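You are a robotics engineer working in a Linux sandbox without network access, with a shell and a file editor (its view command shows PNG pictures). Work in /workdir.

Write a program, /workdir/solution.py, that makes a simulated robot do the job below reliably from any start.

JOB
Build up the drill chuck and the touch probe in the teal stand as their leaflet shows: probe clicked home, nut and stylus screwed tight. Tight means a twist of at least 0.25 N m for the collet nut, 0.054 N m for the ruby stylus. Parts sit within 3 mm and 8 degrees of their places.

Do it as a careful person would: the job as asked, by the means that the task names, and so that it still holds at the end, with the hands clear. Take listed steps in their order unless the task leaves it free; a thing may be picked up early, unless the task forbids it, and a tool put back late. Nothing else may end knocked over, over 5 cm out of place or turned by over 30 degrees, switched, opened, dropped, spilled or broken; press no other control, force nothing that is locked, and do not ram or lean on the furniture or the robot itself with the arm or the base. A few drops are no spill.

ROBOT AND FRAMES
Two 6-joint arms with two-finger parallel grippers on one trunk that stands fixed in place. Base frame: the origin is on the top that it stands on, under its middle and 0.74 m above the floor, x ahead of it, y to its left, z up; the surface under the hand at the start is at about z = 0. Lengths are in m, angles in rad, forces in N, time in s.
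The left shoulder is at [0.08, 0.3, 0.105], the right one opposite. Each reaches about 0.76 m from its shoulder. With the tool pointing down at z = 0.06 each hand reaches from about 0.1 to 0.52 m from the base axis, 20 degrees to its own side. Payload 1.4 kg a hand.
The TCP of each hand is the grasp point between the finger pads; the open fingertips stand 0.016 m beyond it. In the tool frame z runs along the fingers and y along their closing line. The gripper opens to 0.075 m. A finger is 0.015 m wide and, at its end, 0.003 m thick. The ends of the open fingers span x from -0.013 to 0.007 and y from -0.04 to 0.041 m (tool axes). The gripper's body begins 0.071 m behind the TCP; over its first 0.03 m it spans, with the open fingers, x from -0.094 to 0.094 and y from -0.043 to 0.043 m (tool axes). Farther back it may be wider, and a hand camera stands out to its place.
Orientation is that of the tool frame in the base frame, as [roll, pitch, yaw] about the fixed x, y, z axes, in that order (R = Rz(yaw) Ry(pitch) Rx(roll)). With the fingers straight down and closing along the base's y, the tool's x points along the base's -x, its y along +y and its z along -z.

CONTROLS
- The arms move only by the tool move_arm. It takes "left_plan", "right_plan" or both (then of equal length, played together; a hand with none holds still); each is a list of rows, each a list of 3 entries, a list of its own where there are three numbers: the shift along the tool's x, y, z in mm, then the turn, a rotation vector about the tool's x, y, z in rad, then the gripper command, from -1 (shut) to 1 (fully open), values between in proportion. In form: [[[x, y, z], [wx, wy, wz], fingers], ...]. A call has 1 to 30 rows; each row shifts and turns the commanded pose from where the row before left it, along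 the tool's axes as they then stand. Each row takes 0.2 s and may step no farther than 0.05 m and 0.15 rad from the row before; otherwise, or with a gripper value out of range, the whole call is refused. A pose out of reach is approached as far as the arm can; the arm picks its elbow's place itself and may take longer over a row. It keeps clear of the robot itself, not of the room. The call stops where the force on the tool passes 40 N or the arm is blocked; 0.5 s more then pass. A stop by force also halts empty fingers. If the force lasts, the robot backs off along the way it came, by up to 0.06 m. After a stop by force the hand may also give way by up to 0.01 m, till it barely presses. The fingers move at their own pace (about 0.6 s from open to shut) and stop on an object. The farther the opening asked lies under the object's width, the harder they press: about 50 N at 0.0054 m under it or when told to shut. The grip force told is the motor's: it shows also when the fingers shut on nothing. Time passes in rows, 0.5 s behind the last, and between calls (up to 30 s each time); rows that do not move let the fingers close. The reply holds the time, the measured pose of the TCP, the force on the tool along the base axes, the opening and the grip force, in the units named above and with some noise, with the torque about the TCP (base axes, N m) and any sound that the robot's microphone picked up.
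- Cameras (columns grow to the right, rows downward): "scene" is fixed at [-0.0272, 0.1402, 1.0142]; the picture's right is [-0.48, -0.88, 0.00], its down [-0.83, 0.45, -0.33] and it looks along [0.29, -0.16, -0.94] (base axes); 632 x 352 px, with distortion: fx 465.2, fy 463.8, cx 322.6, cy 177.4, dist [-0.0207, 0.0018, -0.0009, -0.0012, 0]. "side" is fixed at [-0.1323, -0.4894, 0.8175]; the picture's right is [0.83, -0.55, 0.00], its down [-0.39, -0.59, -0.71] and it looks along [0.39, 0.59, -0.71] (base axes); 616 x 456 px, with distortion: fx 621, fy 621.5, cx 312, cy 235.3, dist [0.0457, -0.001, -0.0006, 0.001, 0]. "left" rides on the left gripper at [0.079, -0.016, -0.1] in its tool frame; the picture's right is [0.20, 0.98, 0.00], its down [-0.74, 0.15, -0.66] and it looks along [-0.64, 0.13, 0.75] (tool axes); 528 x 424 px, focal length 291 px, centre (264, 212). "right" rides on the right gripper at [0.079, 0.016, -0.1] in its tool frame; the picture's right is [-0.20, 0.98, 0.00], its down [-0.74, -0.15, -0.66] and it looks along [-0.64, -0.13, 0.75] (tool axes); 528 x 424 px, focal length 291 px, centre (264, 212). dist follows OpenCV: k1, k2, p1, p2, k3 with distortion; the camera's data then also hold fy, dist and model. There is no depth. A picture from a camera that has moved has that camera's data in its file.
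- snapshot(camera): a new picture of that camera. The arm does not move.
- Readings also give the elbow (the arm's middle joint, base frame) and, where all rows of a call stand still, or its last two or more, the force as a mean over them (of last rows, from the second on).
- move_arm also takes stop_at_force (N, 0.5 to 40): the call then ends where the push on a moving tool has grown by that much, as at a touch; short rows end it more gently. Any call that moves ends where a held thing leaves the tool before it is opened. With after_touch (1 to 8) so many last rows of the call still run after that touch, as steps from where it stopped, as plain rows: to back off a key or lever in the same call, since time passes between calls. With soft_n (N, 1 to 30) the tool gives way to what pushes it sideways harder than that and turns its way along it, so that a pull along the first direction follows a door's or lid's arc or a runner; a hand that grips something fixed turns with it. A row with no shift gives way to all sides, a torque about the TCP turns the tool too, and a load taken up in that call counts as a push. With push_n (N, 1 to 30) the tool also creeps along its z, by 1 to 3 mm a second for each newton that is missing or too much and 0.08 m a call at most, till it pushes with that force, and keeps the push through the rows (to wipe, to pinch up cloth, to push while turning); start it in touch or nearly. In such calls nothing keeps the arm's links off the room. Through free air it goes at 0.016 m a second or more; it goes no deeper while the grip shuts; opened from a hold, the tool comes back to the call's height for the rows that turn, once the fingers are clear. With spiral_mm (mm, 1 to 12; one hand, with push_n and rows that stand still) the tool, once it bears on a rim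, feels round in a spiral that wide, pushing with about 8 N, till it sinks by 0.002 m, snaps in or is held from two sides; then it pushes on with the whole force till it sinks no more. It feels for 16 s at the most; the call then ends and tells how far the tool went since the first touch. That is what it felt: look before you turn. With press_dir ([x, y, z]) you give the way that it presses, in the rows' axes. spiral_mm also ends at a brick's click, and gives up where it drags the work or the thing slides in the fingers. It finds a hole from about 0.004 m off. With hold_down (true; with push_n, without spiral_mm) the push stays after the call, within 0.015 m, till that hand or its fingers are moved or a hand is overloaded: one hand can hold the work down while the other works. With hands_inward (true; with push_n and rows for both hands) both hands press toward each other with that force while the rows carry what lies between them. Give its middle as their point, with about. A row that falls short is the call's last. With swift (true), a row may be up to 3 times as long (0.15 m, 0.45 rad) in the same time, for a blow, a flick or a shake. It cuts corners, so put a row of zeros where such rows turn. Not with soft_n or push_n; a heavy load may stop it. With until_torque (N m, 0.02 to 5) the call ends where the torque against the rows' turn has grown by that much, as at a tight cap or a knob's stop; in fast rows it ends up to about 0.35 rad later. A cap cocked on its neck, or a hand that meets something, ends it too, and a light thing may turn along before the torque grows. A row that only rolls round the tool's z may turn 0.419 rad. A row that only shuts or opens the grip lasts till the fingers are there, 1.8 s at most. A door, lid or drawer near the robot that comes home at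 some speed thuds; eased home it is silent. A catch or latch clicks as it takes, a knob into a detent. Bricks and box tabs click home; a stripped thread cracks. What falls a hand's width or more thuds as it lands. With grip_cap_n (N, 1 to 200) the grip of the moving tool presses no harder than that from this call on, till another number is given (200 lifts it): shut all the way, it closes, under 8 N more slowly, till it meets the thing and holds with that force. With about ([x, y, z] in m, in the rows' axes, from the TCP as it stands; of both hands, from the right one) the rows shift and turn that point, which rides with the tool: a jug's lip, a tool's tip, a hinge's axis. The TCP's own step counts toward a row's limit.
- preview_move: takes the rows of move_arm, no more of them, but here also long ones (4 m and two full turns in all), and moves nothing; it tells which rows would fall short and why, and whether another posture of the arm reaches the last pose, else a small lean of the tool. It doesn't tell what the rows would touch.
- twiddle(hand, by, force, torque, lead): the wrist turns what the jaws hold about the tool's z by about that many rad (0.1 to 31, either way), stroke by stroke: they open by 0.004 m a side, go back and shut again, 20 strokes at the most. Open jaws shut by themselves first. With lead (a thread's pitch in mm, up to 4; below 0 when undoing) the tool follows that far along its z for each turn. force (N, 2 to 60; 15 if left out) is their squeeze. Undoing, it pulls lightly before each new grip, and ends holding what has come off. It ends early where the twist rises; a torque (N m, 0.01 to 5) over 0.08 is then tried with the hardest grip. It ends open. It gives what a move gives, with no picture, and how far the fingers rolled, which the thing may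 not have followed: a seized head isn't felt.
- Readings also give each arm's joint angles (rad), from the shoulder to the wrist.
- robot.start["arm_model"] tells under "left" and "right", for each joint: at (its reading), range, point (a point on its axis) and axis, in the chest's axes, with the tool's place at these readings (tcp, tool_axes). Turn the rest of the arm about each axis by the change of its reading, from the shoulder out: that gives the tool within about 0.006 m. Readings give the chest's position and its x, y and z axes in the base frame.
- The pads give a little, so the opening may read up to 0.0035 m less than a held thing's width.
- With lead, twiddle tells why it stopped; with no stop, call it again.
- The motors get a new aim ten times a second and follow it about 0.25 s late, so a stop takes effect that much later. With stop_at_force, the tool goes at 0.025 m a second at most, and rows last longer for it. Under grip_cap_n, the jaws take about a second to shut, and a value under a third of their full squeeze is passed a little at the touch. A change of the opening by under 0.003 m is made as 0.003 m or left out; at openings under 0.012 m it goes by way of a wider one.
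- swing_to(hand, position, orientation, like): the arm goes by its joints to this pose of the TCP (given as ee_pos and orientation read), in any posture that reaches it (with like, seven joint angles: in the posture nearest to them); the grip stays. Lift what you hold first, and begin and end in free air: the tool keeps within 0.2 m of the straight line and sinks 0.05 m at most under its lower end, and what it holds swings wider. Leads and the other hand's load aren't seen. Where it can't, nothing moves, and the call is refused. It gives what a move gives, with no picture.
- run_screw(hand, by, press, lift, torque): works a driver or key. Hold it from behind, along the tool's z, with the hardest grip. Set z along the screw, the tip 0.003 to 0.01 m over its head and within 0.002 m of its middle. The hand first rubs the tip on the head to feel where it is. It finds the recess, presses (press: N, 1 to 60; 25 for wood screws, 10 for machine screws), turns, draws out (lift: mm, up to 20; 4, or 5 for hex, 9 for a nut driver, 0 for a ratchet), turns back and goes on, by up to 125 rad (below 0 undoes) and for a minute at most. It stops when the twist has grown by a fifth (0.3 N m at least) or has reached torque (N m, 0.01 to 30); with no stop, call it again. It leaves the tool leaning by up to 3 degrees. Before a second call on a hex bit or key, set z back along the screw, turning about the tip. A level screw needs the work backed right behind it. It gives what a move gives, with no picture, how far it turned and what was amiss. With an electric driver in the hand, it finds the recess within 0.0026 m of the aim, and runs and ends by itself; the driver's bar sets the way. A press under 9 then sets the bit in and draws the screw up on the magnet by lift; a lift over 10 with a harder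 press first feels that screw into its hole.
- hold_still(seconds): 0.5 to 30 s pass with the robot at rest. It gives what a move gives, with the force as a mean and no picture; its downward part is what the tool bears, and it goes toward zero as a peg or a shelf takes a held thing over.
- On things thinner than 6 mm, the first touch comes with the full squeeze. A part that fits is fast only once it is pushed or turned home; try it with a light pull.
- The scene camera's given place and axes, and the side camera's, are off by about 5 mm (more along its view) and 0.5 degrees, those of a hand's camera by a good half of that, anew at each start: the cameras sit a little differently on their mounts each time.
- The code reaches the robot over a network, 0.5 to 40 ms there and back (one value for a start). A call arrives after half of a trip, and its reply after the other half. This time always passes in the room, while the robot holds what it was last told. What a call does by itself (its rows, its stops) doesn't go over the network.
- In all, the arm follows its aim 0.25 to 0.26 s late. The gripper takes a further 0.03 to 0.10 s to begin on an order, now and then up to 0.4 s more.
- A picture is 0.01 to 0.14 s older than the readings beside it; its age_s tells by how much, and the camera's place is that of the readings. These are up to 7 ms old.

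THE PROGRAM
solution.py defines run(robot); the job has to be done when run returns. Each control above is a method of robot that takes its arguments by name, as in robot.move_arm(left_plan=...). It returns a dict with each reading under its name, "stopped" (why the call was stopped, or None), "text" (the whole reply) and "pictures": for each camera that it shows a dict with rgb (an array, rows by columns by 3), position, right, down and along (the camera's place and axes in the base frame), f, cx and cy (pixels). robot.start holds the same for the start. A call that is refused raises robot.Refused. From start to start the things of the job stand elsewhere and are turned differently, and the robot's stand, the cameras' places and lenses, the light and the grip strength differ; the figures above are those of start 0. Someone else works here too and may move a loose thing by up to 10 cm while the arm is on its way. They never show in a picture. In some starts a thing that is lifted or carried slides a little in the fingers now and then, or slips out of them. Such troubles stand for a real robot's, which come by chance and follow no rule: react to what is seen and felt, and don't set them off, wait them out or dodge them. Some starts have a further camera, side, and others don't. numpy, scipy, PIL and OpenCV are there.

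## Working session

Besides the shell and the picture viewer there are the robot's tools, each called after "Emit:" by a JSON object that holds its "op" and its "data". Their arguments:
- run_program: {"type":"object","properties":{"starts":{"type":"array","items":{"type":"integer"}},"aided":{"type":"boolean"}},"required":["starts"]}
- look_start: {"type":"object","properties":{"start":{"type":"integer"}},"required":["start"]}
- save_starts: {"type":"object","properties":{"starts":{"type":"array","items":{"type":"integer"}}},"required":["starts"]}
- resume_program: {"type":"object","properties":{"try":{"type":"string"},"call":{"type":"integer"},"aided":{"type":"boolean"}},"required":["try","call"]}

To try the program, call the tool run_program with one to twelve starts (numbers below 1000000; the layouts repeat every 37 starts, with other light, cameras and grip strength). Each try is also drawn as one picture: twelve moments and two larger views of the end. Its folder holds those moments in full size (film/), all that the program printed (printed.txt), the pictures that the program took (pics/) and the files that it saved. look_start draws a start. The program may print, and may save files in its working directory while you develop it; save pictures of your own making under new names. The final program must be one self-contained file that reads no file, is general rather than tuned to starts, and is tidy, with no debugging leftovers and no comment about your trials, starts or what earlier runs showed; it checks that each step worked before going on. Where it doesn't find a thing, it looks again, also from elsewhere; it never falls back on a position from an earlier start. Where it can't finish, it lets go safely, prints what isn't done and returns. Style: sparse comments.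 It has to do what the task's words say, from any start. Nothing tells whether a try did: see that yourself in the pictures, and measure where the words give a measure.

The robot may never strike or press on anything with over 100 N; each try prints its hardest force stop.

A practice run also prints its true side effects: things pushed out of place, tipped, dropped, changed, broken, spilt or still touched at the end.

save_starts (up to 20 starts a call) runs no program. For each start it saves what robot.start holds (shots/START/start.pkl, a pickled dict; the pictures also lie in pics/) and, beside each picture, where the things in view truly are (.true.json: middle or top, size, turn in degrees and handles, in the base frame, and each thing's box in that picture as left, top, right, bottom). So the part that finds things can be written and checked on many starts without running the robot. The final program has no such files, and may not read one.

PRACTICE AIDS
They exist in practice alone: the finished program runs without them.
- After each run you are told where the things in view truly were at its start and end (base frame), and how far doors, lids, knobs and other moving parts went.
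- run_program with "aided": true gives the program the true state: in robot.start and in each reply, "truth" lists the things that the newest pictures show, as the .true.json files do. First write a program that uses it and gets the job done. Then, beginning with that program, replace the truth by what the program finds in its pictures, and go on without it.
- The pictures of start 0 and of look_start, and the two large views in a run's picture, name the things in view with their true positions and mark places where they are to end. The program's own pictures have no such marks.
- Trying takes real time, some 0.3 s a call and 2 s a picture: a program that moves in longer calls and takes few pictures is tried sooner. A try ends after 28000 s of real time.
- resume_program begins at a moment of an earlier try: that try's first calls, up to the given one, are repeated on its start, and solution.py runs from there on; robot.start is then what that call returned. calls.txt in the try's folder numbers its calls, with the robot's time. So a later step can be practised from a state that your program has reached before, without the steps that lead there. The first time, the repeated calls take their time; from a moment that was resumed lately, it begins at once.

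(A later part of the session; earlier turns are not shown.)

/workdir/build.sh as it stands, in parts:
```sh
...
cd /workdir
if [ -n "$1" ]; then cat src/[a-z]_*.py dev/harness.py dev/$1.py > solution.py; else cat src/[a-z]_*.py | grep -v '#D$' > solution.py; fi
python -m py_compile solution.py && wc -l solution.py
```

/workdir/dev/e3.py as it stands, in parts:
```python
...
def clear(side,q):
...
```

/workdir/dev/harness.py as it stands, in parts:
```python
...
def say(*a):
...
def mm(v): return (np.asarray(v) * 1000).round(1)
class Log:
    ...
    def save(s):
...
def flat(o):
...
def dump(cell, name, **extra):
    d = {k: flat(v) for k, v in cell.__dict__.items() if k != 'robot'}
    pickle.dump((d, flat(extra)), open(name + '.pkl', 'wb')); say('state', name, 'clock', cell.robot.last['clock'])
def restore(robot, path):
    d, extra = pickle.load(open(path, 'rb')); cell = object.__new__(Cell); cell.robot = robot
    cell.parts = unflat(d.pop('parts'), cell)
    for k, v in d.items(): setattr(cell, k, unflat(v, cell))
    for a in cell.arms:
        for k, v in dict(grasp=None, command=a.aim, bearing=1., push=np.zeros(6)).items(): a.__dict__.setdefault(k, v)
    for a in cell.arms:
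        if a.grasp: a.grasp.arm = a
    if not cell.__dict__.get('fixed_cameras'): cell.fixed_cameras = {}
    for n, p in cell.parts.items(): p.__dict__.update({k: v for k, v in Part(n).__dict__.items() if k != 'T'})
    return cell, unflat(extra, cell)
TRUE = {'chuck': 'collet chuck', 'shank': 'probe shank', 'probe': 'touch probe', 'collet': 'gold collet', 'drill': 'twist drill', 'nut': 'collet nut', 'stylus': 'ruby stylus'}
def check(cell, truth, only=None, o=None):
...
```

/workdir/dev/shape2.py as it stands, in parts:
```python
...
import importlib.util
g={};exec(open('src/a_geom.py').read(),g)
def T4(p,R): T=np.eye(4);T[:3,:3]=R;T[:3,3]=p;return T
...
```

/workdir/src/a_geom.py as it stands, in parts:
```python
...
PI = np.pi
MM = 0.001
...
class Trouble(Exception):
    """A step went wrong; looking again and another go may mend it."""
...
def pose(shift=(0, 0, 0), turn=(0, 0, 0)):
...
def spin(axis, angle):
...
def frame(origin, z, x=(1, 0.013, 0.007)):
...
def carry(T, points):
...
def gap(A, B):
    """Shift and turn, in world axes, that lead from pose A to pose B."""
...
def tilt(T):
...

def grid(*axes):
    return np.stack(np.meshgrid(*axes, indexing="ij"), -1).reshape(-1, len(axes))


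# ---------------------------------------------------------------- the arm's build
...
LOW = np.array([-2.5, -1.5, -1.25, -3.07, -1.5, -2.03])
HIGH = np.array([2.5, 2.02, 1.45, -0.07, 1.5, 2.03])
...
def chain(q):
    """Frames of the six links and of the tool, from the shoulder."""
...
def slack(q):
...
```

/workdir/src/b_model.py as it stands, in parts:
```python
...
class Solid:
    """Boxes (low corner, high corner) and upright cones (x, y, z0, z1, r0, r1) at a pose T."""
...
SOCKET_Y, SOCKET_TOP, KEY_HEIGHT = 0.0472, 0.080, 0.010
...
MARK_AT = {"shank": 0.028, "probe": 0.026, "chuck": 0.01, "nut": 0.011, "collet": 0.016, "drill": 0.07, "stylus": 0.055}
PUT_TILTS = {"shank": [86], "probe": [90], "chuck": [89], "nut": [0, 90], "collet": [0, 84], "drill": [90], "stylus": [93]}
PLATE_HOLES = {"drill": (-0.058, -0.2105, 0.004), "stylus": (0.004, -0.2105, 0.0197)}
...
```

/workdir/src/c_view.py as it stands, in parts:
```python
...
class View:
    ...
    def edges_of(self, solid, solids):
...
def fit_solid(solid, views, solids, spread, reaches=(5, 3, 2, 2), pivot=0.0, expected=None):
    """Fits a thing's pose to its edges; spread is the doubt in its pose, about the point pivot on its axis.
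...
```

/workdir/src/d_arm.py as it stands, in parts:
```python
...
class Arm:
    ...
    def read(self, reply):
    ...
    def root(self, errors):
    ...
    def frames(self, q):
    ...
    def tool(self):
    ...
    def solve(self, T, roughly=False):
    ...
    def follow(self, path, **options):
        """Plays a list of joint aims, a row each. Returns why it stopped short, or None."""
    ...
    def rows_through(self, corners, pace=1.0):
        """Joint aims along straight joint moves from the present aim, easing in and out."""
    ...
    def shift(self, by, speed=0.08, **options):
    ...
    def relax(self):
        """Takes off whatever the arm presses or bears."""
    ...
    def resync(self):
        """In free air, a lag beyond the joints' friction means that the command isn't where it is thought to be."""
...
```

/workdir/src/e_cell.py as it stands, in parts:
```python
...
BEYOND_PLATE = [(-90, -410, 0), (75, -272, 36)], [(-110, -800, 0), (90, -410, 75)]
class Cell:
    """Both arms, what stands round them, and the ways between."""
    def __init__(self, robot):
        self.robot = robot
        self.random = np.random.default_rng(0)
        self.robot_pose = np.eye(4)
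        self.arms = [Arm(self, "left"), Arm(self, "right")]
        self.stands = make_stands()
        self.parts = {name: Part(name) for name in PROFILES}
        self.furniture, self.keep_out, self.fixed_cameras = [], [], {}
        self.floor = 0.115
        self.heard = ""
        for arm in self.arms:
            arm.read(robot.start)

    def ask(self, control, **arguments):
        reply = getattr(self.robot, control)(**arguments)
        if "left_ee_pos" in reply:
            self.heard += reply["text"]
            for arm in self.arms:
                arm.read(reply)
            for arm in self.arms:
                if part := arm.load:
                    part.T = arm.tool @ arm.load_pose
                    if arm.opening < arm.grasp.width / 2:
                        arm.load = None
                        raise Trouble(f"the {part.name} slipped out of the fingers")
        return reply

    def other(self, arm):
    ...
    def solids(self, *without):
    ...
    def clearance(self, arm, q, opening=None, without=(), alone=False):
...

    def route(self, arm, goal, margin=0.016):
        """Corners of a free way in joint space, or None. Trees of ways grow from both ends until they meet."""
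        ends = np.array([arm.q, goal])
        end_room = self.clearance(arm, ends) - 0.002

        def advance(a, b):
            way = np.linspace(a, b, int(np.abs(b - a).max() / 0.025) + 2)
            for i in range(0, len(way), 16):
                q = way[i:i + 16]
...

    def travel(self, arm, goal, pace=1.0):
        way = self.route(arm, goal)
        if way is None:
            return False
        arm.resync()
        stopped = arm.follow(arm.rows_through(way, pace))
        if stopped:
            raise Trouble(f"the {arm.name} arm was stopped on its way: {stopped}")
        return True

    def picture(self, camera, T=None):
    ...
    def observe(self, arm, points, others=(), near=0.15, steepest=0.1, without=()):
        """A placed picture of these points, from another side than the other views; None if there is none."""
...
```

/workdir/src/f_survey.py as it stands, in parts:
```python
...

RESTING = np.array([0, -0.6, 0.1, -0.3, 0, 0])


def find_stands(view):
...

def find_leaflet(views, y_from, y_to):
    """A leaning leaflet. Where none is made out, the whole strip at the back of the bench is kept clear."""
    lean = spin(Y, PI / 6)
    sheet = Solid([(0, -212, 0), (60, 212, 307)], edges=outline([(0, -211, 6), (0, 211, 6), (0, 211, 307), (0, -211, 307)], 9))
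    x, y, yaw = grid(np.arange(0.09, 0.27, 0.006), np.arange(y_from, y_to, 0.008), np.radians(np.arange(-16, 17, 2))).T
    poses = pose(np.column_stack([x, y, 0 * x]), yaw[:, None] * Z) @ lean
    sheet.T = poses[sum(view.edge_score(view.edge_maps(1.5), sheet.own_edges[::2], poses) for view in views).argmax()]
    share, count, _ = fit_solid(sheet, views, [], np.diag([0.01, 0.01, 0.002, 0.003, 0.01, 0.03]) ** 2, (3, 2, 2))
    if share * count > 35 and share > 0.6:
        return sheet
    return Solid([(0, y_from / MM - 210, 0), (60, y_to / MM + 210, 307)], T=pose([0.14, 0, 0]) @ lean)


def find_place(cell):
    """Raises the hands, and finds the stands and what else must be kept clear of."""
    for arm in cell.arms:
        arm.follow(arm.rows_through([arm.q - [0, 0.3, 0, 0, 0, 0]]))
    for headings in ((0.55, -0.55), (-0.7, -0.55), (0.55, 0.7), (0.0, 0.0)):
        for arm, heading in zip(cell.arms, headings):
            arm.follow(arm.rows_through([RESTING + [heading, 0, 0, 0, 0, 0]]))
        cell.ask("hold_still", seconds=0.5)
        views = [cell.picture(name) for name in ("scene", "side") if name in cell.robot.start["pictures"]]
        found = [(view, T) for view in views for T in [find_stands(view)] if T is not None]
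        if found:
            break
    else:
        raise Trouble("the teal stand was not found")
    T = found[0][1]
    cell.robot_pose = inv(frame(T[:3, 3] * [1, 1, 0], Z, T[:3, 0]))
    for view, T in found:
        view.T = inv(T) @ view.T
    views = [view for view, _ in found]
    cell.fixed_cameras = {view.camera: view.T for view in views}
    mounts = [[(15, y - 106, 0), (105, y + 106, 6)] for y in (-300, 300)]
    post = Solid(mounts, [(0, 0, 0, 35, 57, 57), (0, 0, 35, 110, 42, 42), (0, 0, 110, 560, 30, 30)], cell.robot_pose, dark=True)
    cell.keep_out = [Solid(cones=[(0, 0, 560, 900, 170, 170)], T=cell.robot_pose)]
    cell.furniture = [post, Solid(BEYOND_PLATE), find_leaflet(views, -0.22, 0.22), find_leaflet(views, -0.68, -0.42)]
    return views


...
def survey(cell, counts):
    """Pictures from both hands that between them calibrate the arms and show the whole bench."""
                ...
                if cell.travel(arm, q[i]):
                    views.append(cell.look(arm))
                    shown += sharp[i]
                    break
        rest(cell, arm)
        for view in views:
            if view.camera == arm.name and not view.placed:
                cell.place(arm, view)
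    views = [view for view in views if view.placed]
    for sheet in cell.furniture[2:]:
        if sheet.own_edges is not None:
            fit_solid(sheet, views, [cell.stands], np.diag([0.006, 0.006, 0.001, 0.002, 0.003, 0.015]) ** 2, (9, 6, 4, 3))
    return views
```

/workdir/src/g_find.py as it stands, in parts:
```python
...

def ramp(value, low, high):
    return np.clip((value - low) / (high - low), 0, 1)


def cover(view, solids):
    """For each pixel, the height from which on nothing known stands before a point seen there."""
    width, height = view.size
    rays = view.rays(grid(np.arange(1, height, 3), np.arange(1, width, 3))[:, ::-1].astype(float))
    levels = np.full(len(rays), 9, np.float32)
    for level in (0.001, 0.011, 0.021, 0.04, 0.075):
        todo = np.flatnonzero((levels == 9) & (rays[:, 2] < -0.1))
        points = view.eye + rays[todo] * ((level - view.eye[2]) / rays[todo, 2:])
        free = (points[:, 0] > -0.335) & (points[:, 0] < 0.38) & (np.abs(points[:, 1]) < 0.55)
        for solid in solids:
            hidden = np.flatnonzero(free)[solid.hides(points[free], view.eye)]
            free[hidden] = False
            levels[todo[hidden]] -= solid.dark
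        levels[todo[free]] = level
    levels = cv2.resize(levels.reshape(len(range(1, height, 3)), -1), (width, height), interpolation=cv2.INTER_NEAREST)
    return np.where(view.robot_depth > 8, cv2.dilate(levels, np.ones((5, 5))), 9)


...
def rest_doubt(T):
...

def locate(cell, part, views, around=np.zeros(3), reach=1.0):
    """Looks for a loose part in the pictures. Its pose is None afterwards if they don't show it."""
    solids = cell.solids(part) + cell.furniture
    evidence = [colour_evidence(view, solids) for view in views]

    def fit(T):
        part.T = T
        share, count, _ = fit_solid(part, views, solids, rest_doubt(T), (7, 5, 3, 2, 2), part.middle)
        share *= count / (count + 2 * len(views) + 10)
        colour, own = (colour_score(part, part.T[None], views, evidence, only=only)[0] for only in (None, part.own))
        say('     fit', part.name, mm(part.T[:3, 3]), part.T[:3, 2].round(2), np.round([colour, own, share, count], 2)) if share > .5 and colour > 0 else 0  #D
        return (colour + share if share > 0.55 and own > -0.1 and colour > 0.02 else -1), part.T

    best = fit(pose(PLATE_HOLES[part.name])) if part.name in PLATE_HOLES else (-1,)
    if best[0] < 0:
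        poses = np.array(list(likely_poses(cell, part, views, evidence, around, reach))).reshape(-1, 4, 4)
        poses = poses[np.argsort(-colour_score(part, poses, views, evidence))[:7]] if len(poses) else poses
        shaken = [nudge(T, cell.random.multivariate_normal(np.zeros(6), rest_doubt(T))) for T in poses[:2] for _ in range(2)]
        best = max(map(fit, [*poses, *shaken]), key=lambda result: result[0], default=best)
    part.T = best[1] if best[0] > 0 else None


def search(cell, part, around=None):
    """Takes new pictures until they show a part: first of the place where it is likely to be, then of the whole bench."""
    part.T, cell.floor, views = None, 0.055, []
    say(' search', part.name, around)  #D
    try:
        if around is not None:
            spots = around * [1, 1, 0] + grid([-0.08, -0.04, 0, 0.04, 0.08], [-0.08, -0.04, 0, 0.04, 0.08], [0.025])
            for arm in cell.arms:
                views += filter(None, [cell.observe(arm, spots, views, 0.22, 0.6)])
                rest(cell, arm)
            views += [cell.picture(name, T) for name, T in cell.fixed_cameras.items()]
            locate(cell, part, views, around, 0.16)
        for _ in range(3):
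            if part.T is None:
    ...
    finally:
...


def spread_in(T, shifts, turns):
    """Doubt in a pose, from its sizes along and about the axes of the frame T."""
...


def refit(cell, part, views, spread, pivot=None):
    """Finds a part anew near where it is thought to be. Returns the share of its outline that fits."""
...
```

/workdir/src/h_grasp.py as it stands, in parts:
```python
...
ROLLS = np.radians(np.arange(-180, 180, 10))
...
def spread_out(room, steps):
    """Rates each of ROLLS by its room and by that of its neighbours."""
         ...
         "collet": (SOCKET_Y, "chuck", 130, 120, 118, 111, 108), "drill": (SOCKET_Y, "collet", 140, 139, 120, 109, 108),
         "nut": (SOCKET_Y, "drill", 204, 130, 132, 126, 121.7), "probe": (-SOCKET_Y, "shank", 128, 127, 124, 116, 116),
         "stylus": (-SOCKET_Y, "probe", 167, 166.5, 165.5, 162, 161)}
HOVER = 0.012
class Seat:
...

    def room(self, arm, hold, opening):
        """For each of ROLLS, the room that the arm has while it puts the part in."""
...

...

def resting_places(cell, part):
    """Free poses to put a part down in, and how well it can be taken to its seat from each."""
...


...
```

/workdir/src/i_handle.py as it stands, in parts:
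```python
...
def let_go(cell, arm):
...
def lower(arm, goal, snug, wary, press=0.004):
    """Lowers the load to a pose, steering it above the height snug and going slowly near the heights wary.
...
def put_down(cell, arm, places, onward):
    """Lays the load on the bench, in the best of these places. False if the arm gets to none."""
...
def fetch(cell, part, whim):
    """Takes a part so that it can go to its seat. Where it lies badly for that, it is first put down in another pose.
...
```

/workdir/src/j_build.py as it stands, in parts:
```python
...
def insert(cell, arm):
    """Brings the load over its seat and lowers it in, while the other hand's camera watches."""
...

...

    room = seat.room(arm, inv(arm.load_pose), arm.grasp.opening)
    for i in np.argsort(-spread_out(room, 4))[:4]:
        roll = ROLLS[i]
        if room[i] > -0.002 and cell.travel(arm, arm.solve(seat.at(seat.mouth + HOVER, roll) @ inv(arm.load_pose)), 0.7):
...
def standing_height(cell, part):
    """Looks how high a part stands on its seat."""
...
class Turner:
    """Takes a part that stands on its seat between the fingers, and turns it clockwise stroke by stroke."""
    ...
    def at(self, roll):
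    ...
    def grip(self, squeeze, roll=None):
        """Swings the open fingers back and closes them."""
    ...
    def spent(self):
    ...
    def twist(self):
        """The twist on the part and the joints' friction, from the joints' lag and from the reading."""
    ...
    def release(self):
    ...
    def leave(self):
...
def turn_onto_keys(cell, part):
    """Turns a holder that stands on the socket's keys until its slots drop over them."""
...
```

View /workdir/runs/026_start7/film.png

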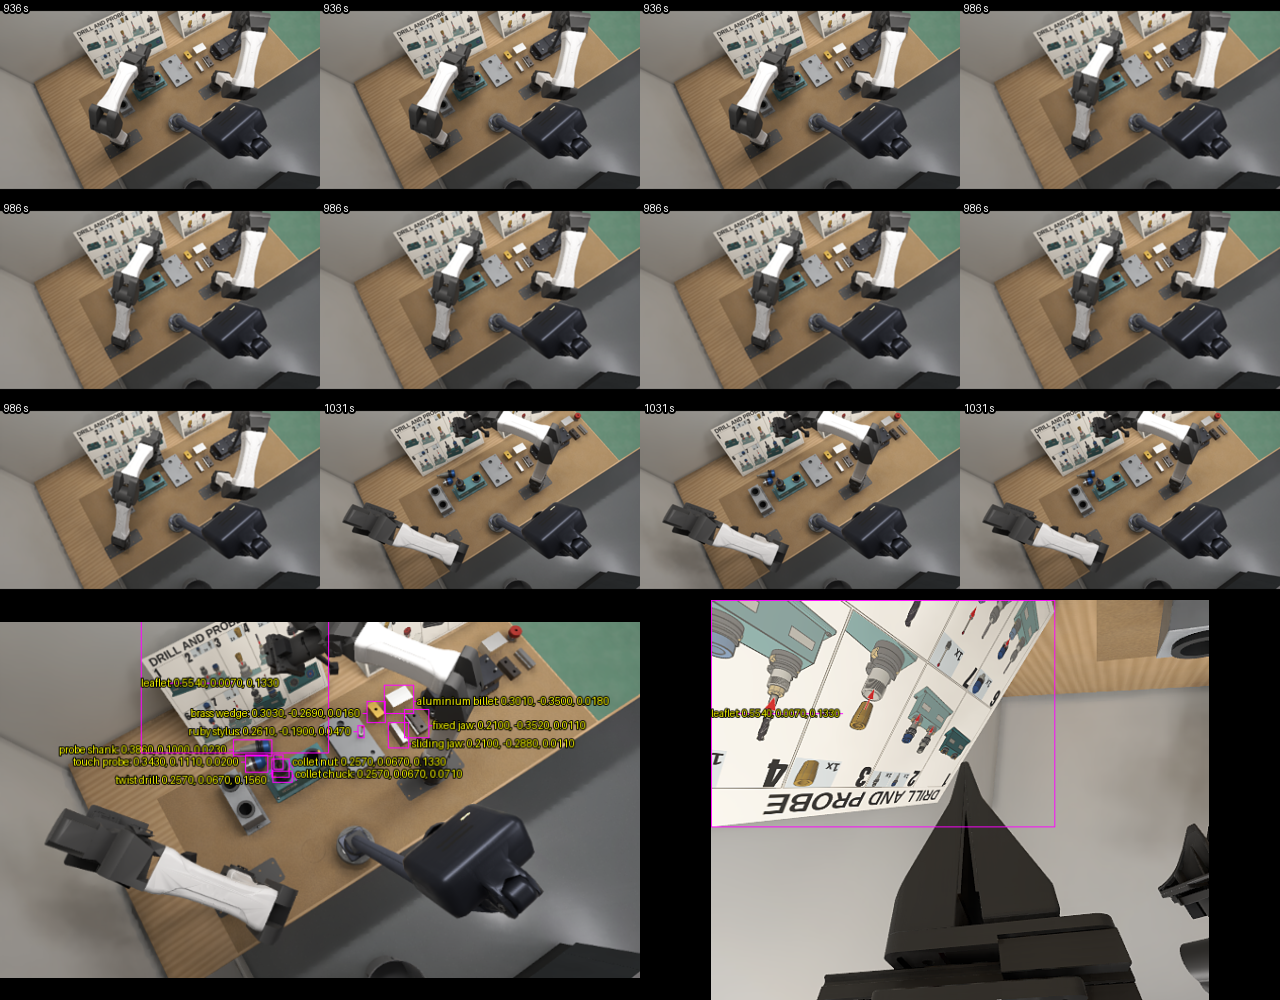

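```bash
cd /workdir; python - <<'E'
def sub(f,a,b,n=1):
    s=open(f).read(); assert a in s,(f,a); open(f,'w').write(s.replace(a,b) if n==0 else s.replace(a,b,n))
s=open('src/e_cell.py').read()
a=s.index('    def route(');b=s.index('    def travel(')
s=s[:a]+s[b:]
s=s.replace('''        way = self.route(arm, goal)
        if way is None:
            return False
        arm.resync()
        stopped = arm.follow(arm.rows_through(way, pace))
''','''        way = Router(self, arm, goal).way()
        if way is None:
            return False
        arm.resync()
        stopped = arm.follow(arm.rows_through(way[1:], pace))
''')
s=s.replace('''    def travel(self, arm, goal, pace=1.0):
''','''    def travel(self, arm, goal, pace=1.0):
        """Takes an arm to these joint angles. False if there is no free way."""
        if slack(goal) < -0.01:
            return False
''')
s=s.replace('''                        arm.load = None
                        raise''','''                        arm.load = None
                        for each in self.arms:
                            each.aim = each.command = each.q
                        raise''')
s+='''

class Router:
    """Finds a free way in joint space."""

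    def __init__(self, cell, arm, goal):
        self.cell, self.arm, self.random = cell, arm, cell.random
        self.ends = np.array([arm.q, goal])
        self.end_room = cell.clearance(arm, self.ends) - 0.002

    def advance(self, a, b):
        """As far as the straight move from a to b is free."""
        way = np.linspace(a, b, int(np.abs(b - a).max() / 0.025) + 2)
        for i in range(0, len(way), 16):
            q = way[i:i + 16]
            need = np.minimum(0.016, (self.end_room + 0.025 * np.abs(q[:, None] - self.ends).max(-1)).min(1))
            blocked = self.cell.clearance(self.arm, q) < need
            if blocked.any():
                return way[max(i + blocked.argmax() - 2, 0)]
        return b

    def free(self, a, b):
        return self.advance(a, b) is b

    def grow(self, tree, towards):
        branch = min(tree, key=lambda branch: norm((branch[-1] - towards) * [2, 2, 1.5, 1, 0.7, 0.7]))
        tree.append(branch + [self.advance(branch[-1], towards)])
        return tree[-1]

    def explore(self):
        """Trees of ways grow from both ends until they meet."""
        start, goal = self.ends
        if self.free(start, goal):
            return [start, goal]
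        trees = [[start]], [[goal]]
        for turn in range(240):
            mine, theirs = trees[turn % 2], trees[1 - turn % 2]
            near = mine[self.random.integers(len(mine))][-1] if turn % 4 < 2 else start + self.random.random() * (goal - start)
            vias = np.clip(near + (0.25 + turn / 300) * self.random.normal(size=(8, 6)), LOW + 0.05, HIGH - 0.05)
            branch = self.grow(mine, vias[np.minimum(self.cell.clearance(self.arm, vias), 0.04).argmax()])
            other = self.grow(theirs, branch[-1])
            if other[-1] is branch[-1]:
                rest, way = (branch + other[-2::-1])[::1 - 2 * (turn % 2)], [start]
                while len(rest) > 1:
                    rest = rest[next(i for i in range(len(rest) - 1, 0, -1) if i == 1 or self.free(rest[0], rest[i])):]
                    way.append(rest[0])
                return way
        return None

    def risk(self, a, b):
        """How long a load is on the way from a to b, weighed by what it would do if it fell."""
        q = np.linspace(*np.broadcast_arrays(a, b), 7)
        T = self.arm.root(self.arm.errors) @ chain(q)[-1]
        steps, (x, y, z) = gap(T[:-1], T[1:]), np.moveaxis((T[:-1] + T[1:])[..., :3, 3] / 2, -1, 0)
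        length = np.sqrt((steps ** 2) @ np.repeat([1, 0.1], 3) + 0.01 * (np.diff(q, axis=0) ** 2).sum(-1))
        return (length * (1 + (z / 0.08) ** 2 * (1 + 2 * (ramp(x, 0.04, 0.16) + ramp(-y, 0.12, 0.28) + ramp(-x, 0.14, 0.3))))).sum(0)

    def keep_low(self, way):
        while len(way) < 6:
            i = np.argmax([self.risk(a, b) for a, b in zip(way, way[1:])])
            way.insert(i + 1, (way[i] + way[i + 1]) / 2)
        for size in np.geomspace(0.25, 0.04, 14):
            for i in range(1, len(way) - 1):
                before, after = way[i - 1], way[i + 1]
                towards = before + self.random.random((60, 1)) * (after - before)
                tries = way[i] + 0.7 * self.random.random((60, 1)) ** 2 * (towards - way[i]) + 0.5 * size * self.random.normal(size=(60, 6))
                tries = np.vstack([way[i], tries.clip(LOW + 0.03, HIGH - 0.03)])
                risk = self.risk(before, tries) + self.risk(tries, after)
                tries = tries[np.argsort(risk)[:(risk < risk[0]).sum()]]
                for q in tries[self.cell.clearance(self.arm, tries) > 0.016][:3] if len(tries) else ():
                    if self.free(before, q) and self.free(q, after):
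                        way[i] = q
                        break
        return way

    def way(self):
        way = self.explore()
        if way is None or not self.arm.load:
            return way
        ways = [way] + [self.explore() or way for _ in range(4 * (len(way) > 2))]
        return self.keep_low(min(ways, key=lambda way: sum(map(self.risk, way, way[1:]))))
'''
open('src/e_cell.py','w').write(s)
s=open('src/g_find.py').read()
r=s[s.index('def ramp('):s.index('def cover(')]
s=s.replace(r,'')
a=s.index('def search(');b=s.index('def spread_in(')
s=s[:a]+s[b:]
s=s.replace('''    best = fit(pose(PLATE_HOLES[part.name])) if part.name in PLATE_HOLES else (-1,)
''','''    best = max(map(fit, first), key=lambda result: result[0], default=(-1,))
''').replace('def locate(cell, part, views, around=np.zeros(3), reach=1.0):','def locate(cell, part, views, around=np.zeros(3), reach=1.0, first=()):')
s=s.replace('''Looks for a loose part in the pictures. Its''','''Looks for a part in the pictures, to begin with in the poses first. Its''')
s+='''

def take_stock(cell, part, views, around=np.zeros(3), reach=1.0):
    """Finds a part in new pictures, and with it the loose ones that are not where they were."""
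    fit_leaflets(cell, views)
    missing = [part]
    for other in cell.loose:
        if other is not part and other.T is not None and sum(len(v.edges_of(other, cell.solids() + cell.furniture)) for v in views) > 60:
            thought = other.T
            if refit(cell, other, views, rest_doubt(thought) / 3) < 0.45:
                missing.append(other)
            other.T = thought
    last_seen = [one.T for one in missing]
    for one in missing:
        one.T = None
    for one, T in sorted(zip(missing, last_seen), key=lambda pair: -pair[0].mass):
        if one is part:
            locate(cell, part, views, around, reach, known_places(cell, part))
        else:
            locate(cell, one, views, T[:3, 3], 0.15)
            one.T = T if one.T is None else one.T


def known_places(cell, part):
    """The part's seat, if its turn has come, and the hole in the plate that is made for it."""
    places = [pose(PLATE_HOLES[part.name])] if part.name in PLATE_HOLES else []
    if part is cell.loose[0]:
        seat = Seat(cell, part)
        places += [seat.at(height) for height in (seat.home, seat.release + 0.004)]
    return places


def search(cell, part, around=None):
    """Takes new pictures until they show a part: first of the place where it is likely to be, then of the whole bench."""
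    def from_afar():
        return [cell.picture(name, T) for name, T in cell.fixed_cameras.items()]

    part.T, cell.floor, views = None, 0.055, []
    say(' search', part.name, around)  #D
    try:
        if around is not None:
            spots = around * [1, 1, 0] + grid(*[np.linspace(-0.09, 0.09, 7)] * 2, [0.025])
            for arm in cell.arms:
                views += filter(None, [cell.observe(arm, spots, views, 0.22, 0.6)])
                rest(cell, arm)
            take_stock(cell, part, views + from_afar(), around, 0.17)
        for _ in range(3):
            if part.T is None:
                views = survey(cell, (4, 4))
                take_stock(cell, part, views + from_afar())
    finally:
        cell.floor = 0
    check(cell, cell.robot.truth, [p.name for p in cell.loose])  #D
    if part.T is None:
        raise Trouble(f"the {part.name} was not found")
'''
open('src/g_find.py','w').write(s)
sub('src/a_geom.py','def grid(',r.rstrip()+'\n\n\ndef grid(')
sub('src/f_survey.py','''    views = [view for view in views if view.placed]
    for sheet in cell.furniture[2:]:
        if sheet.own_edges is not None:
            fit_solid(sheet, views, [cell.stands], np.diag([0.006, 0.006, 0.001, 0.002, 0.003, 0.015]) ** 2, (9, 6, 4, 3))
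    return views
''','''    return [view for view in views if view.placed]
''')
sub('src/f_survey.py','''def find_leaflet(views, y_from, y_to):
    """A leaning leaflet. Where none is made out, the whole strip at the back of the bench is kept clear."""
    lean = spin(Y, PI / 6)
''','''def find_leaflet(views, y_from, y_to):
    """A leaning leaflet, or None."""
''')
sub('src/f_survey.py','yaw[:, None] * Z) @ lean','yaw[:, None] * Z) @ LEAFLET_LEAN')
sub('src/f_survey.py','''    if share * count > 35 and share > 0.6:
        return sheet
    return Solid([(0, y_from / MM - 210, 0), (60, y_to / MM + 210, 307)], T=pose([0.14, 0, 0]) @ lean)
''','''    return sheet if share * count > 35 and share > 0.6 else None


def fit_leaflets(cell, views):
    for i, strip in enumerate(LEAFLET_STRIPS, 2):
        sheet = find_leaflet([view for view in views if view.camera in cell.fixed_cameras], *strip)
        if sheet:
            fit_solid(sheet, views, [cell.stands], np.diag([0.006, 0.006, 0.001, 0.002, 0.003, 0.015]) ** 2, (9, 6, 4, 3))
            cell.furniture[i] = sheet
        say('  leaflet', sheet and mm(sheet.T[:3, 3]))  #D
''')
sub('src/f_survey.py','''    cell.furniture = [post, Solid(BEYOND_PLATE), find_leaflet(views, -0.22, 0.22), find_leaflet(views, -0.68, -0.42)]
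''','''    # Until a leaflet is made out, the whole strip where it may stand is kept clear.
    strips = [Solid([(0, a / MM - 210, 0), (60, b / MM + 210, 307)], T=pose([0.14, 0, 0]) @ LEAFLET_LEAN) for a, b in LEAFLET_STRIPS]
    cell.furniture = [post, Solid(BEYOND_PLATE), *strips]
    fit_leaflets(cell, views)
''')
sub('src/f_survey.py','''RESTING = np.array([0, -0.6, 0.1, -0.3, 0, 0])
''','''RESTING = np.array([0, -0.6, 0.1, -0.3, 0, 0])
LEAFLET_LEAN, LEAFLET_STRIPS = spin(Y, PI / 6), [(-0.22, 0.22), (-0.68, -0.42)]
''')
sub('src/e_cell.py','''        self.furniture, self.keep_out,''','''        self.loose = [self.parts[name] for name in ORDER]
        self.furniture, self.keep_out,''')
sub('src/b_model.py','PUT_TILTS =','ORDER = "chuck", "shank", "collet", "drill", "nut", "probe", "stylus"\nPUT_TILTS =')
sub('dev/harness.py',"    d = {k: flat(v) for k, v in cell.__dict__.items() if k != 'robot'}","    d = {k: flat(v) for k, v in cell.__dict__.items() if k != 'robot'}; d['loose'] = [('@part', p.name) for p in cell.loose]")
sub('dev/harness.py',"    if not cell.__dict__.get('fixed","    cell.__dict__.setdefault('loose', [cell.parts[n] for n in ORDER])\n    if not cell.__dict__.get('fixed")
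sub('src/j_build.py','''    for i in np.argsort(-spread_out(room, 4))[:4]:
''','''    away = np.abs(arm.solve(seat.at(seat.mouth, ROLLS) @ inv(arm.load_pose), roughly=True) - arm.q).max(1)
    for i in np.argsort(0.0004 * np.nan_to_num(away, nan=9) - spread_out(room, 3))[:4]:
''')
sub('src/h_grasp.py','''    def room(self, arm, hold, opening):''','''    def holds_part(self):
        T = self.part.T
        return T is not None and norm(T[:2, 3] - self.at(0)[:2, 3]) < 0.005 and tilt(T) < 0.12 and 0.07 < T[2, 3] < self.inside

    def room(self, arm, hold, opening):''')
E
cat > src/k_job.py <<'E'


# ---------------------------------------------------------------- the job

def press_home(cell, arm):
    part = arm.load
    arm.relax()
    cell.heard = ""
    for force in (3, 6, 10, 14, 18, 22, 26, 30, 35):
        arm.push = np.r_[-force * Z, np.cross(carry(part.T, np.array([part.z[0] * Z]))[0] - arm.tool[:3, 3], -force * Z)]
        arm.follow([arm.aim] * 2)
        say('   press', force, mm(part.T[:3, 3]), mm(part.T[:2, 2]), arm.force, cell.robot.last['stopped'], 'click' in cell.heard)  #D
        cell.picture(cell.other(arm).name); say('      ', cell.robot.truth.get('touch probe'))  #D
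        if "click" in cell.heard:
            break


def screw_tight(cell, part):
    turner, turned, tight = Turner(cell, part), 0, 0
    squeeze, push, limit = {"nut": (35, 2, 0.4), "stylus": (12, 1, 0.15)}[part.name]
    while turned < 10 * 2 * PI and tight < 4:
        turner.grip(squeeze)
        angle, stopped = turner.turn(turner.span, push, until_torque=limit)
        turned += angle
        say('   stroke', np.degrees(turned).round(), stopped, np.round(turner.twist(), 2), mm(turner.arm.opening), [l for l in cell.robot.last['text'].split('\n') if 'heard' in l])  #D
        if stopped:
            for _ in range(4):
                if not turner.spent():
                    turner.turn(0.03, 0)
                    say('      more', np.round(turner.twist(), 2))  #D
                    if min(turner.twist()) > limit * 1.4:
                        tight += 1
                        break
        turner.release()
        cell.picture(turner.arm.name); check(cell, cell.robot.truth, [part.name])  #D
        turner.height = max(turner.seat.home, turner.height - angle / 2 / PI * {"nut": 0.0015, "stylus": 0.0007}[part.name])
    turner.leave()


def finish(cell, part):
    """Makes a part that stands on its seat fast there, and sees that it is home."""
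    home = Seat(cell, part).home
    height = standing_height(cell, part)
    if part.name in ("chuck", "shank") and height > home + 0.004:
        turn_onto_keys(cell, part)
        height = standing_height(cell, part)
    if part.name in ("nut", "stylus"):
        screw_tight(cell, part)
        height = standing_height(cell, part)
    if height > home + 0.004:
        raise Trouble(f"the {part.name} isn't home")
    part.T = frame([*part.T[:2, 3], home], Z)


def free_hands(cell):
    """Puts down what a hand holds, and takes the open hands out from among the things."""
    for arm in cell.arms:
        arm.push = np.zeros(6)
        if part := arm.load:
            seat = Seat(cell, part)
            if norm(part.T[:2, 3] - seat.at(0)[:2, 3]) < 0.01 and part.T[2, 3] < seat.mouth + HOVER:
                arm.shift((seat.mouth + HOVER - part.T[2, 3]) * Z, 0.03)
            if not put_down(cell, arm, *resting_places(cell, part)):
                lower(arm, pose(-part.T[2, 3] * Z) @ part.T, 0, [0.03])
                let_go(cell, arm)
        elif arm.grasp and cell.clearance(arm, arm.q) < 0.02:
            let_go(cell, arm)


def build_in(cell, part):
    seat = Seat(cell, part)
    for attempt in range(8):
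        try:
            if attempt:
                free_hands(cell)
            if attempt or part.T is None:
                search(cell, part, None if part.T is None else part.T[:3, 3])
            if not seat.holds_part():
                arm = fetch(cell, part, 0.002 * attempt)
                insert(cell, arm)
                if part.name == "probe":
                    press_home(cell, arm)
                let_go(cell, arm)
            return finish(cell, part)
        except (Trouble, cell.robot.Refused) as trouble:
            say('TROUBLE', part.name, cell.robot.last['clock'], trouble); print('T:', trouble)  #D
            reason = trouble
    raise Trouble(reason)


def get_to_know(cell):
    views = find_place(cell)
    for counts in ((7, 7), (3, 3)):
        views = views + survey(cell, counts)
        fit_leaflets(cell, views)
        for part in sorted(cell.loose, key=lambda part: -part.mass):
            if part.T is None:
                locate(cell, part, views, first=known_places(cell, part))
        if all(part.T is not None for part in cell.loose):
            break
    cell.floor = 0
    check(cell, cell.robot.truth)  #D


def run(robot):
    cell = Cell(robot)
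    try:
        get_to_know(cell)
        while cell.loose:
            say('=====', cell.loose[0].name, robot.last['clock'], len(robot.log) - 1, round(time.time() - T0)); dump(cell, 'before_' + cell.loose[0].name)  #D
            build_in(cell, cell.loose[0])
            cell.loose.pop(0)
    except (Trouble, robot.Refused) as trouble:
        print(f"Stopped because {trouble}. Not built in: {', '.join(part.name for part in cell.loose)}.")
    try:
        free_hands(cell)
        for arm in cell.arms:
            rest(cell, arm)
    except (Trouble, robot.Refused) as trouble:
        print(f"The hands are not clear: {trouble}.")
E
cat > dev/x0.py <<'E'
T0=time.time()
run_=run
def run(robot):
    r=Log(robot)
    try: run_(r)
    finally:
        say('END',r.last['clock'],len(r.log)-1,round(time.time()-T0));r.save()
E
sed -i 's/^def resting_places/def resting_places/' src/h_grasp.py
python - <<'E'
s=open('/workdir/src/h_grasp.py').read()
s=s.replace('"probe": (-SOCKET_Y, "shank", 128, 127, 124, 116, 116)','"probe": (-SOCKET_Y, "shank", 128, 127, 131, 116, 116)')
open('/workdir/src/h_grasp.py','w').write(s)
E
./build.sh x0; cat > dev/o1.py <<'E'
import sys; sys.path.insert(0,'dev')
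from lib import *
cell,ex=restore(None,'runs/024_start7/held.pkl')
arm=cell.arms[1];p=arm.load;seat=Seat(cell,p)
room=seat.room(arm,inv(arm.load_pose),arm.grasp.opening)
away = np.abs(arm.solve(seat.at(seat.mouth, ROLLS) @ inv(arm.load_pose), roughly=True) - arm.q).max(1)
print(mm(room[room>0]),away[room>0].round(1))
i=np.argsort(0.0004 * np.nan_to_num(away, nan=9) - spread_out(room, 3))[0]
goal=arm.solve(seat.at(seat.mouth + HOVER, ROLLS[i]) @ inv(arm.load_pose))
for k in range(3):
    t=time.time();R=Router(cell,arm,goal);w0=R.explore();w=R.way()
    for w in (w0,w): print(round(sum(map(R.risk,w,w[1:])),2),mm(arm.frames(np.array(w))[-1][:,:3,3]).round().tolist(),round(time.time()-t,1))
E
python dev/o1.py
```

```text
1962 solution.py
[0.8 1.1 1.9 6.6 6.6] [1.4 1.4 1.4 2.5 2.2]
5.69 [[118.0, -51.0, 72.0], [-7.0, -39.0, 203.0], [0.0, -48.0, 184.0]] 2.5
3.14 [[118.0, -51.0, 72.0], [36.0, -137.0, 70.0], [48.0, -128.0, 76.0], [37.0, -100.0, 129.0], [-3.0, -62.0, 180.0], [0.0, -48.0, 184.0]] 2.5
21.11 [[118.0, -51.0, 72.0], [137.0, -84.0, 317.0], [0.0, -48.0, 184.0]] 2.2
3.13 [[118.0, -51.0, 72.0], [51.0, -131.0, 70.0], [60.0, -106.0, 101.0], [42.0, -55.0, 130.0], [19.0, -40.0, 194.0], [0.0, -48.0, 184.0]] 2.2
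16.83 [[118.0, -51.0, 72.0], [105.0, -41.0, 328.0], [0.0, -48.0, 184.0]] 2.5
4.56 [[118.0, -51.0, 72.0], [74.0, -114.0, 64.0], [61.0, -99.0, 99.0], [37.0, -53.0, 133.0], [67.0, -30.0, 222.0], [0.0, -48.0, 184.0]] 2.5
```

Emit:
{"op": "run_program", "data": {"starts": [19,7,4], "aided": true}}

```text
start 19: the program ran to its end; ended at 1981 s after 1305 calls; force stops 0; side effects: none; picture: runs/027_start19/film.png
truly, at the start (base frame, m): collet chuck middle [0.151, 0.061, 0.022], turned -13.0 degrees; gold collet middle [0.36, 0.01, 0.016], turned -163.0 degrees; twist drill middle [0.199, -0.19, 0.052], turned -90.0 degrees; probe shank middle [0.332, 0.112, 0.02], turned -37.0 degrees; collet nut middle [0.251, -0.142, 0.032], turned -99.0 degrees; touch probe middle [0.104, -0.048, 0.02], turned -56.0 degrees; ruby stylus middle [0.261, -0.19, 0.047], turned -90.0 degrees; brass wedge middle [0.303, -0.269, 0.016], turned -87.0 degrees; aluminium billet middle [0.301, -0.35, 0.018], turned -2.0 degrees; sliding jaw middle [0.21, -0.288, 0.011], turned -92.0 degrees; fixed jaw middle [0.21, -0.352, 0.011], turned -92.0 degrees; leaflet middle [0.514, -0.53, 0.133], turned -90.0 degrees; leaflet middle [0.518, 0.027, 0.133], turned -90.0 degrees; aluminium billet middle [0.301, -0.71, 0.018], turned 2.0 degrees
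truly, at the end (base frame, m): collet chuck middle [0.257, 0.067, 0.071], turned -92.0 degrees; gold collet middle [0.257, 0.067, 0.124], turned -154.0 degrees; twist drill middle [0.257, 0.067, 0.156], turned -80.0 degrees; probe shank middle [0.257, -0.027, 0.064], turned -92.0 degrees; collet nut middle [0.257, 0.067, 0.133], turned -123.0 degrees; touch probe middle [0.257, -0.027, 0.132], turned -83.0 degrees; ruby stylus middle [0.257, -0.027, 0.187], turned -139.0 degrees; fixed jaw middle [0.21, -0.352, 0.011], turned -92.0 degrees; aluminium billet middle [0.301, -0.35, 0.018], turned -2.0 degrees; sliding jaw middle [0.21, -0.288, 0.011], turned -92.0 degrees; brass wedge middle [0.303, -0.269, 0.016], turned -87.0 degrees; leaflet middle [0.514, -0.53, 0.133], turned -90.0 degrees; fixed jaw middle [0.21, -0.708, 0.011], turned 92.0 degrees; aluminium billet middle [0.301, -0.71, 0.018], turned 2.0 degrees; sliding jaw middle [0.21, -0.772, 0.011], turned 92.0 degrees
T: the chuck slipped out of the fingers

start 7: the program ran to its end; ended at 2060 s after 1543 calls; force stops 0; side effects: none; picture: runs/027_start7/film.png
truly, at the start (base frame, m): collet chuck middle [0.123, 0.165, 0.022], turned -162.0 degrees; gold collet middle [0.175, -0.013, 0.016], turned -99.0 degrees; twist drill middle [0.199, -0.19, 0.052], turned -90.0 degrees; probe shank middle [0.352, -0.011, 0.02], turned 27.0 degrees; collet nut middle [0.251, -0.143, 0.032], turned -82.0 degrees; touch probe middle [0.346, 0.11, 0.02], turned -102.0 degrees; ruby stylus middle [0.261, -0.19, 0.047], turned -90.0 degrees; brass wedge middle [0.303, -0.269, 0.016], turned -87.0 degrees; aluminium billet middle [0.301, -0.35, 0.018], turned -2.0 degrees; sliding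 jaw middle [0.21, -0.288, 0.011], turned -92.0 degrees; fixed jaw middle [0.21, -0.352, 0.011], turned -92.0 degrees; leaflet middle [0.514, -0.53, 0.133], turned -90.0 degrees; leaflet middle [0.525, 0.006, 0.133], turned -92.0 degrees; aluminium billet middle [0.301, -0.71, 0.018], turned 2.0 degrees
truly, at the end (base frame, m): collet chuck middle [0.257, 0.067, 0.071], turned -92.0 degrees; gold collet middle [0.257, 0.067, 0.124], turned -93.0 degrees; twist drill middle [0.257, 0.067, 0.156], turned -79.0 degrees; probe shank middle [0.257, -0.027, 0.064], turned -92.0 degrees; collet nut middle [0.257, 0.067, 0.133], turned -108.0 degrees; touch probe middle [0.257, -0.027, 0.132], turned 144.0 degrees; ruby stylus middle [0.257, -0.027, 0.187], turned -123.0 degrees; fixed jaw middle [0.21, -0.352, 0.011], turned -92.0 degrees; aluminium billet middle [0.301, -0.35, 0.018], turned -2.0 degrees; sliding jaw middle [0.21, -0.288, 0.011], turned -92.0 degrees; brass wedge middle [0.303, -0.269, 0.016], turned -87.0 degrees; leaflet middle [0.514, -0.53, 0.133], turned -90.0 degrees; fixed jaw middle [0.21, -0.708, 0.011], turned 92.0 degrees; aluminium billet middle [0.301, -0.71, 0.018], turned 2.0 degrees; sliding jaw middle [0.21, -0.772, 0.011], turned 92.0 degrees
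T: the fingers missed the chuck

start 4: the program ran to its end; ended at 1753 s after 1145 calls; force stops 0; side effects: none; picture: runs/027_start4/film.png
truly, at the start (base frame, m): collet chuck middle [0.362, 0.154, 0.022], turned -124.0 degrees; gold collet middle [0.156, 0.033, 0.016], turned 6.0 degrees; twist drill middle [0.199, -0.14, 0.052], turned -90.0 degrees; probe shank middle [0.406, 0.249, 0.018], turned 23.0 degrees; collet nut middle [0.251, -0.086, 0.032], turned -98.0 degrees; touch probe middle [0.353, -0.033, 0.02], turned 64.0 degrees; ruby stylus middle [0.261, -0.14, 0.047], turned -90.0 degrees; aluminium billet middle [0.301, -0.3, 0.018], turned -2.0 degrees; brass wedge middle [0.303, -0.219, 0.016], turned -87.0 degrees; leaflet middle [0.514, -0.48, 0.133], turned -90.0 degrees; fixed jaw middle [0.21, -0.302, 0.011], turned -92.0 degrees; sliding jaw middle [0.21, -0.238, 0.011], turned -92.0 degrees; leaflet middle [0.548, 0.058, 0.133], turned -92.0 degrees; aluminium billet middle [0.301, -0.66, 0.018], turned 2.0 degrees; fixed jaw middle [0.21, -0.658, 0.011], turned 92.0 degrees
truly, at the end (base frame, m): collet chuck middle [0.257, 0.117, 0.071], turned -92.0 degrees; gold collet middle [0.257, 0.117, 0.124], turned -35.0 degrees; twist drill middle [0.257, 0.117, 0.156], turned -83.0 degrees; probe shank middle [0.257, 0.023, 0.064], turned -92.0 degrees; collet nut middle [0.257, 0.117, 0.133], turned -118.0 degrees; touch probe middle [0.257, 0.023, 0.132], turned 126.0 degrees; ruby stylus middle [0.257, 0.023, 0.187], turned -72.0 degrees; fixed jaw middle [0.21, -0.302, 0.011], turned -92.0 degrees; aluminium billet middle [0.301, -0.3, 0.018], turned -2.0 degrees; sliding jaw middle [0.21, -0.238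, 0.011], turned -92.0 degrees; brass wedge middle [0.303, -0.219, 0.016], turned -87.0 degrees; leaflet middle [0.514, -0.48, 0.133], turned -90.0 degrees; fixed jaw middle [0.21, -0.658, 0.011], turned 92.0 degrees; aluminium billet middle [0.301, -0.66, 0.018], turned 2.0 degrees; sliding jaw middle [0.21, -0.722, 0.011], turned 92.0 degrees
T: the drill isn't home
```

```bash
cd /workdir; for d in runs/027_*; do echo $d; grep -E "=====|TROUBLE|END|search" $d/dev.txt | cut -c1-150; done
```

```text
runs/027_start19
===== chuck 120.1 56 97
 search chuck [-0.1434  0.0602  0.023 ]
TROUBLE chuck 276.4 the chuck slipped out of the fingers
 search chuck [-0.112   0.0747  0.1023]
===== shank 453.8 237 359
===== collet 635.6 375 512
===== drill 704.1 429 589
===== nut 770.1 486 663
===== probe 1130.5 776 1129
===== stylus 1262.5 890 1318
END 1981.1 1305 2460
runs/027_start4
===== chuck 101.5 55 85
===== shank 240.7 155 198
===== collet 410.9 286 345
===== drill 492.3 356 418
TROUBLE drill 565.2 the drill isn't home
 search drill [0.0005 0.0473 0.1145]
===== nut 613.9 443 533
===== probe 923.3 660 918
===== stylus 1075.8 775 1124
END 1752.6 1145 2120
runs/027_start7
===== chuck 127.4 56 97
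TROUBLE chuck 179.8 the fingers missed the chuck
 search chuck [-0.1435  0.1428  0.0217]
===== shank 356.4 198 282
===== collet 487.3 309 389
===== drill 587.9 411 496
===== nut 667.6 487 592
===== probe 1300.3 1095 1501
===== stylus 1386.8 1172 1657
END 2060.1 1543 2902
```

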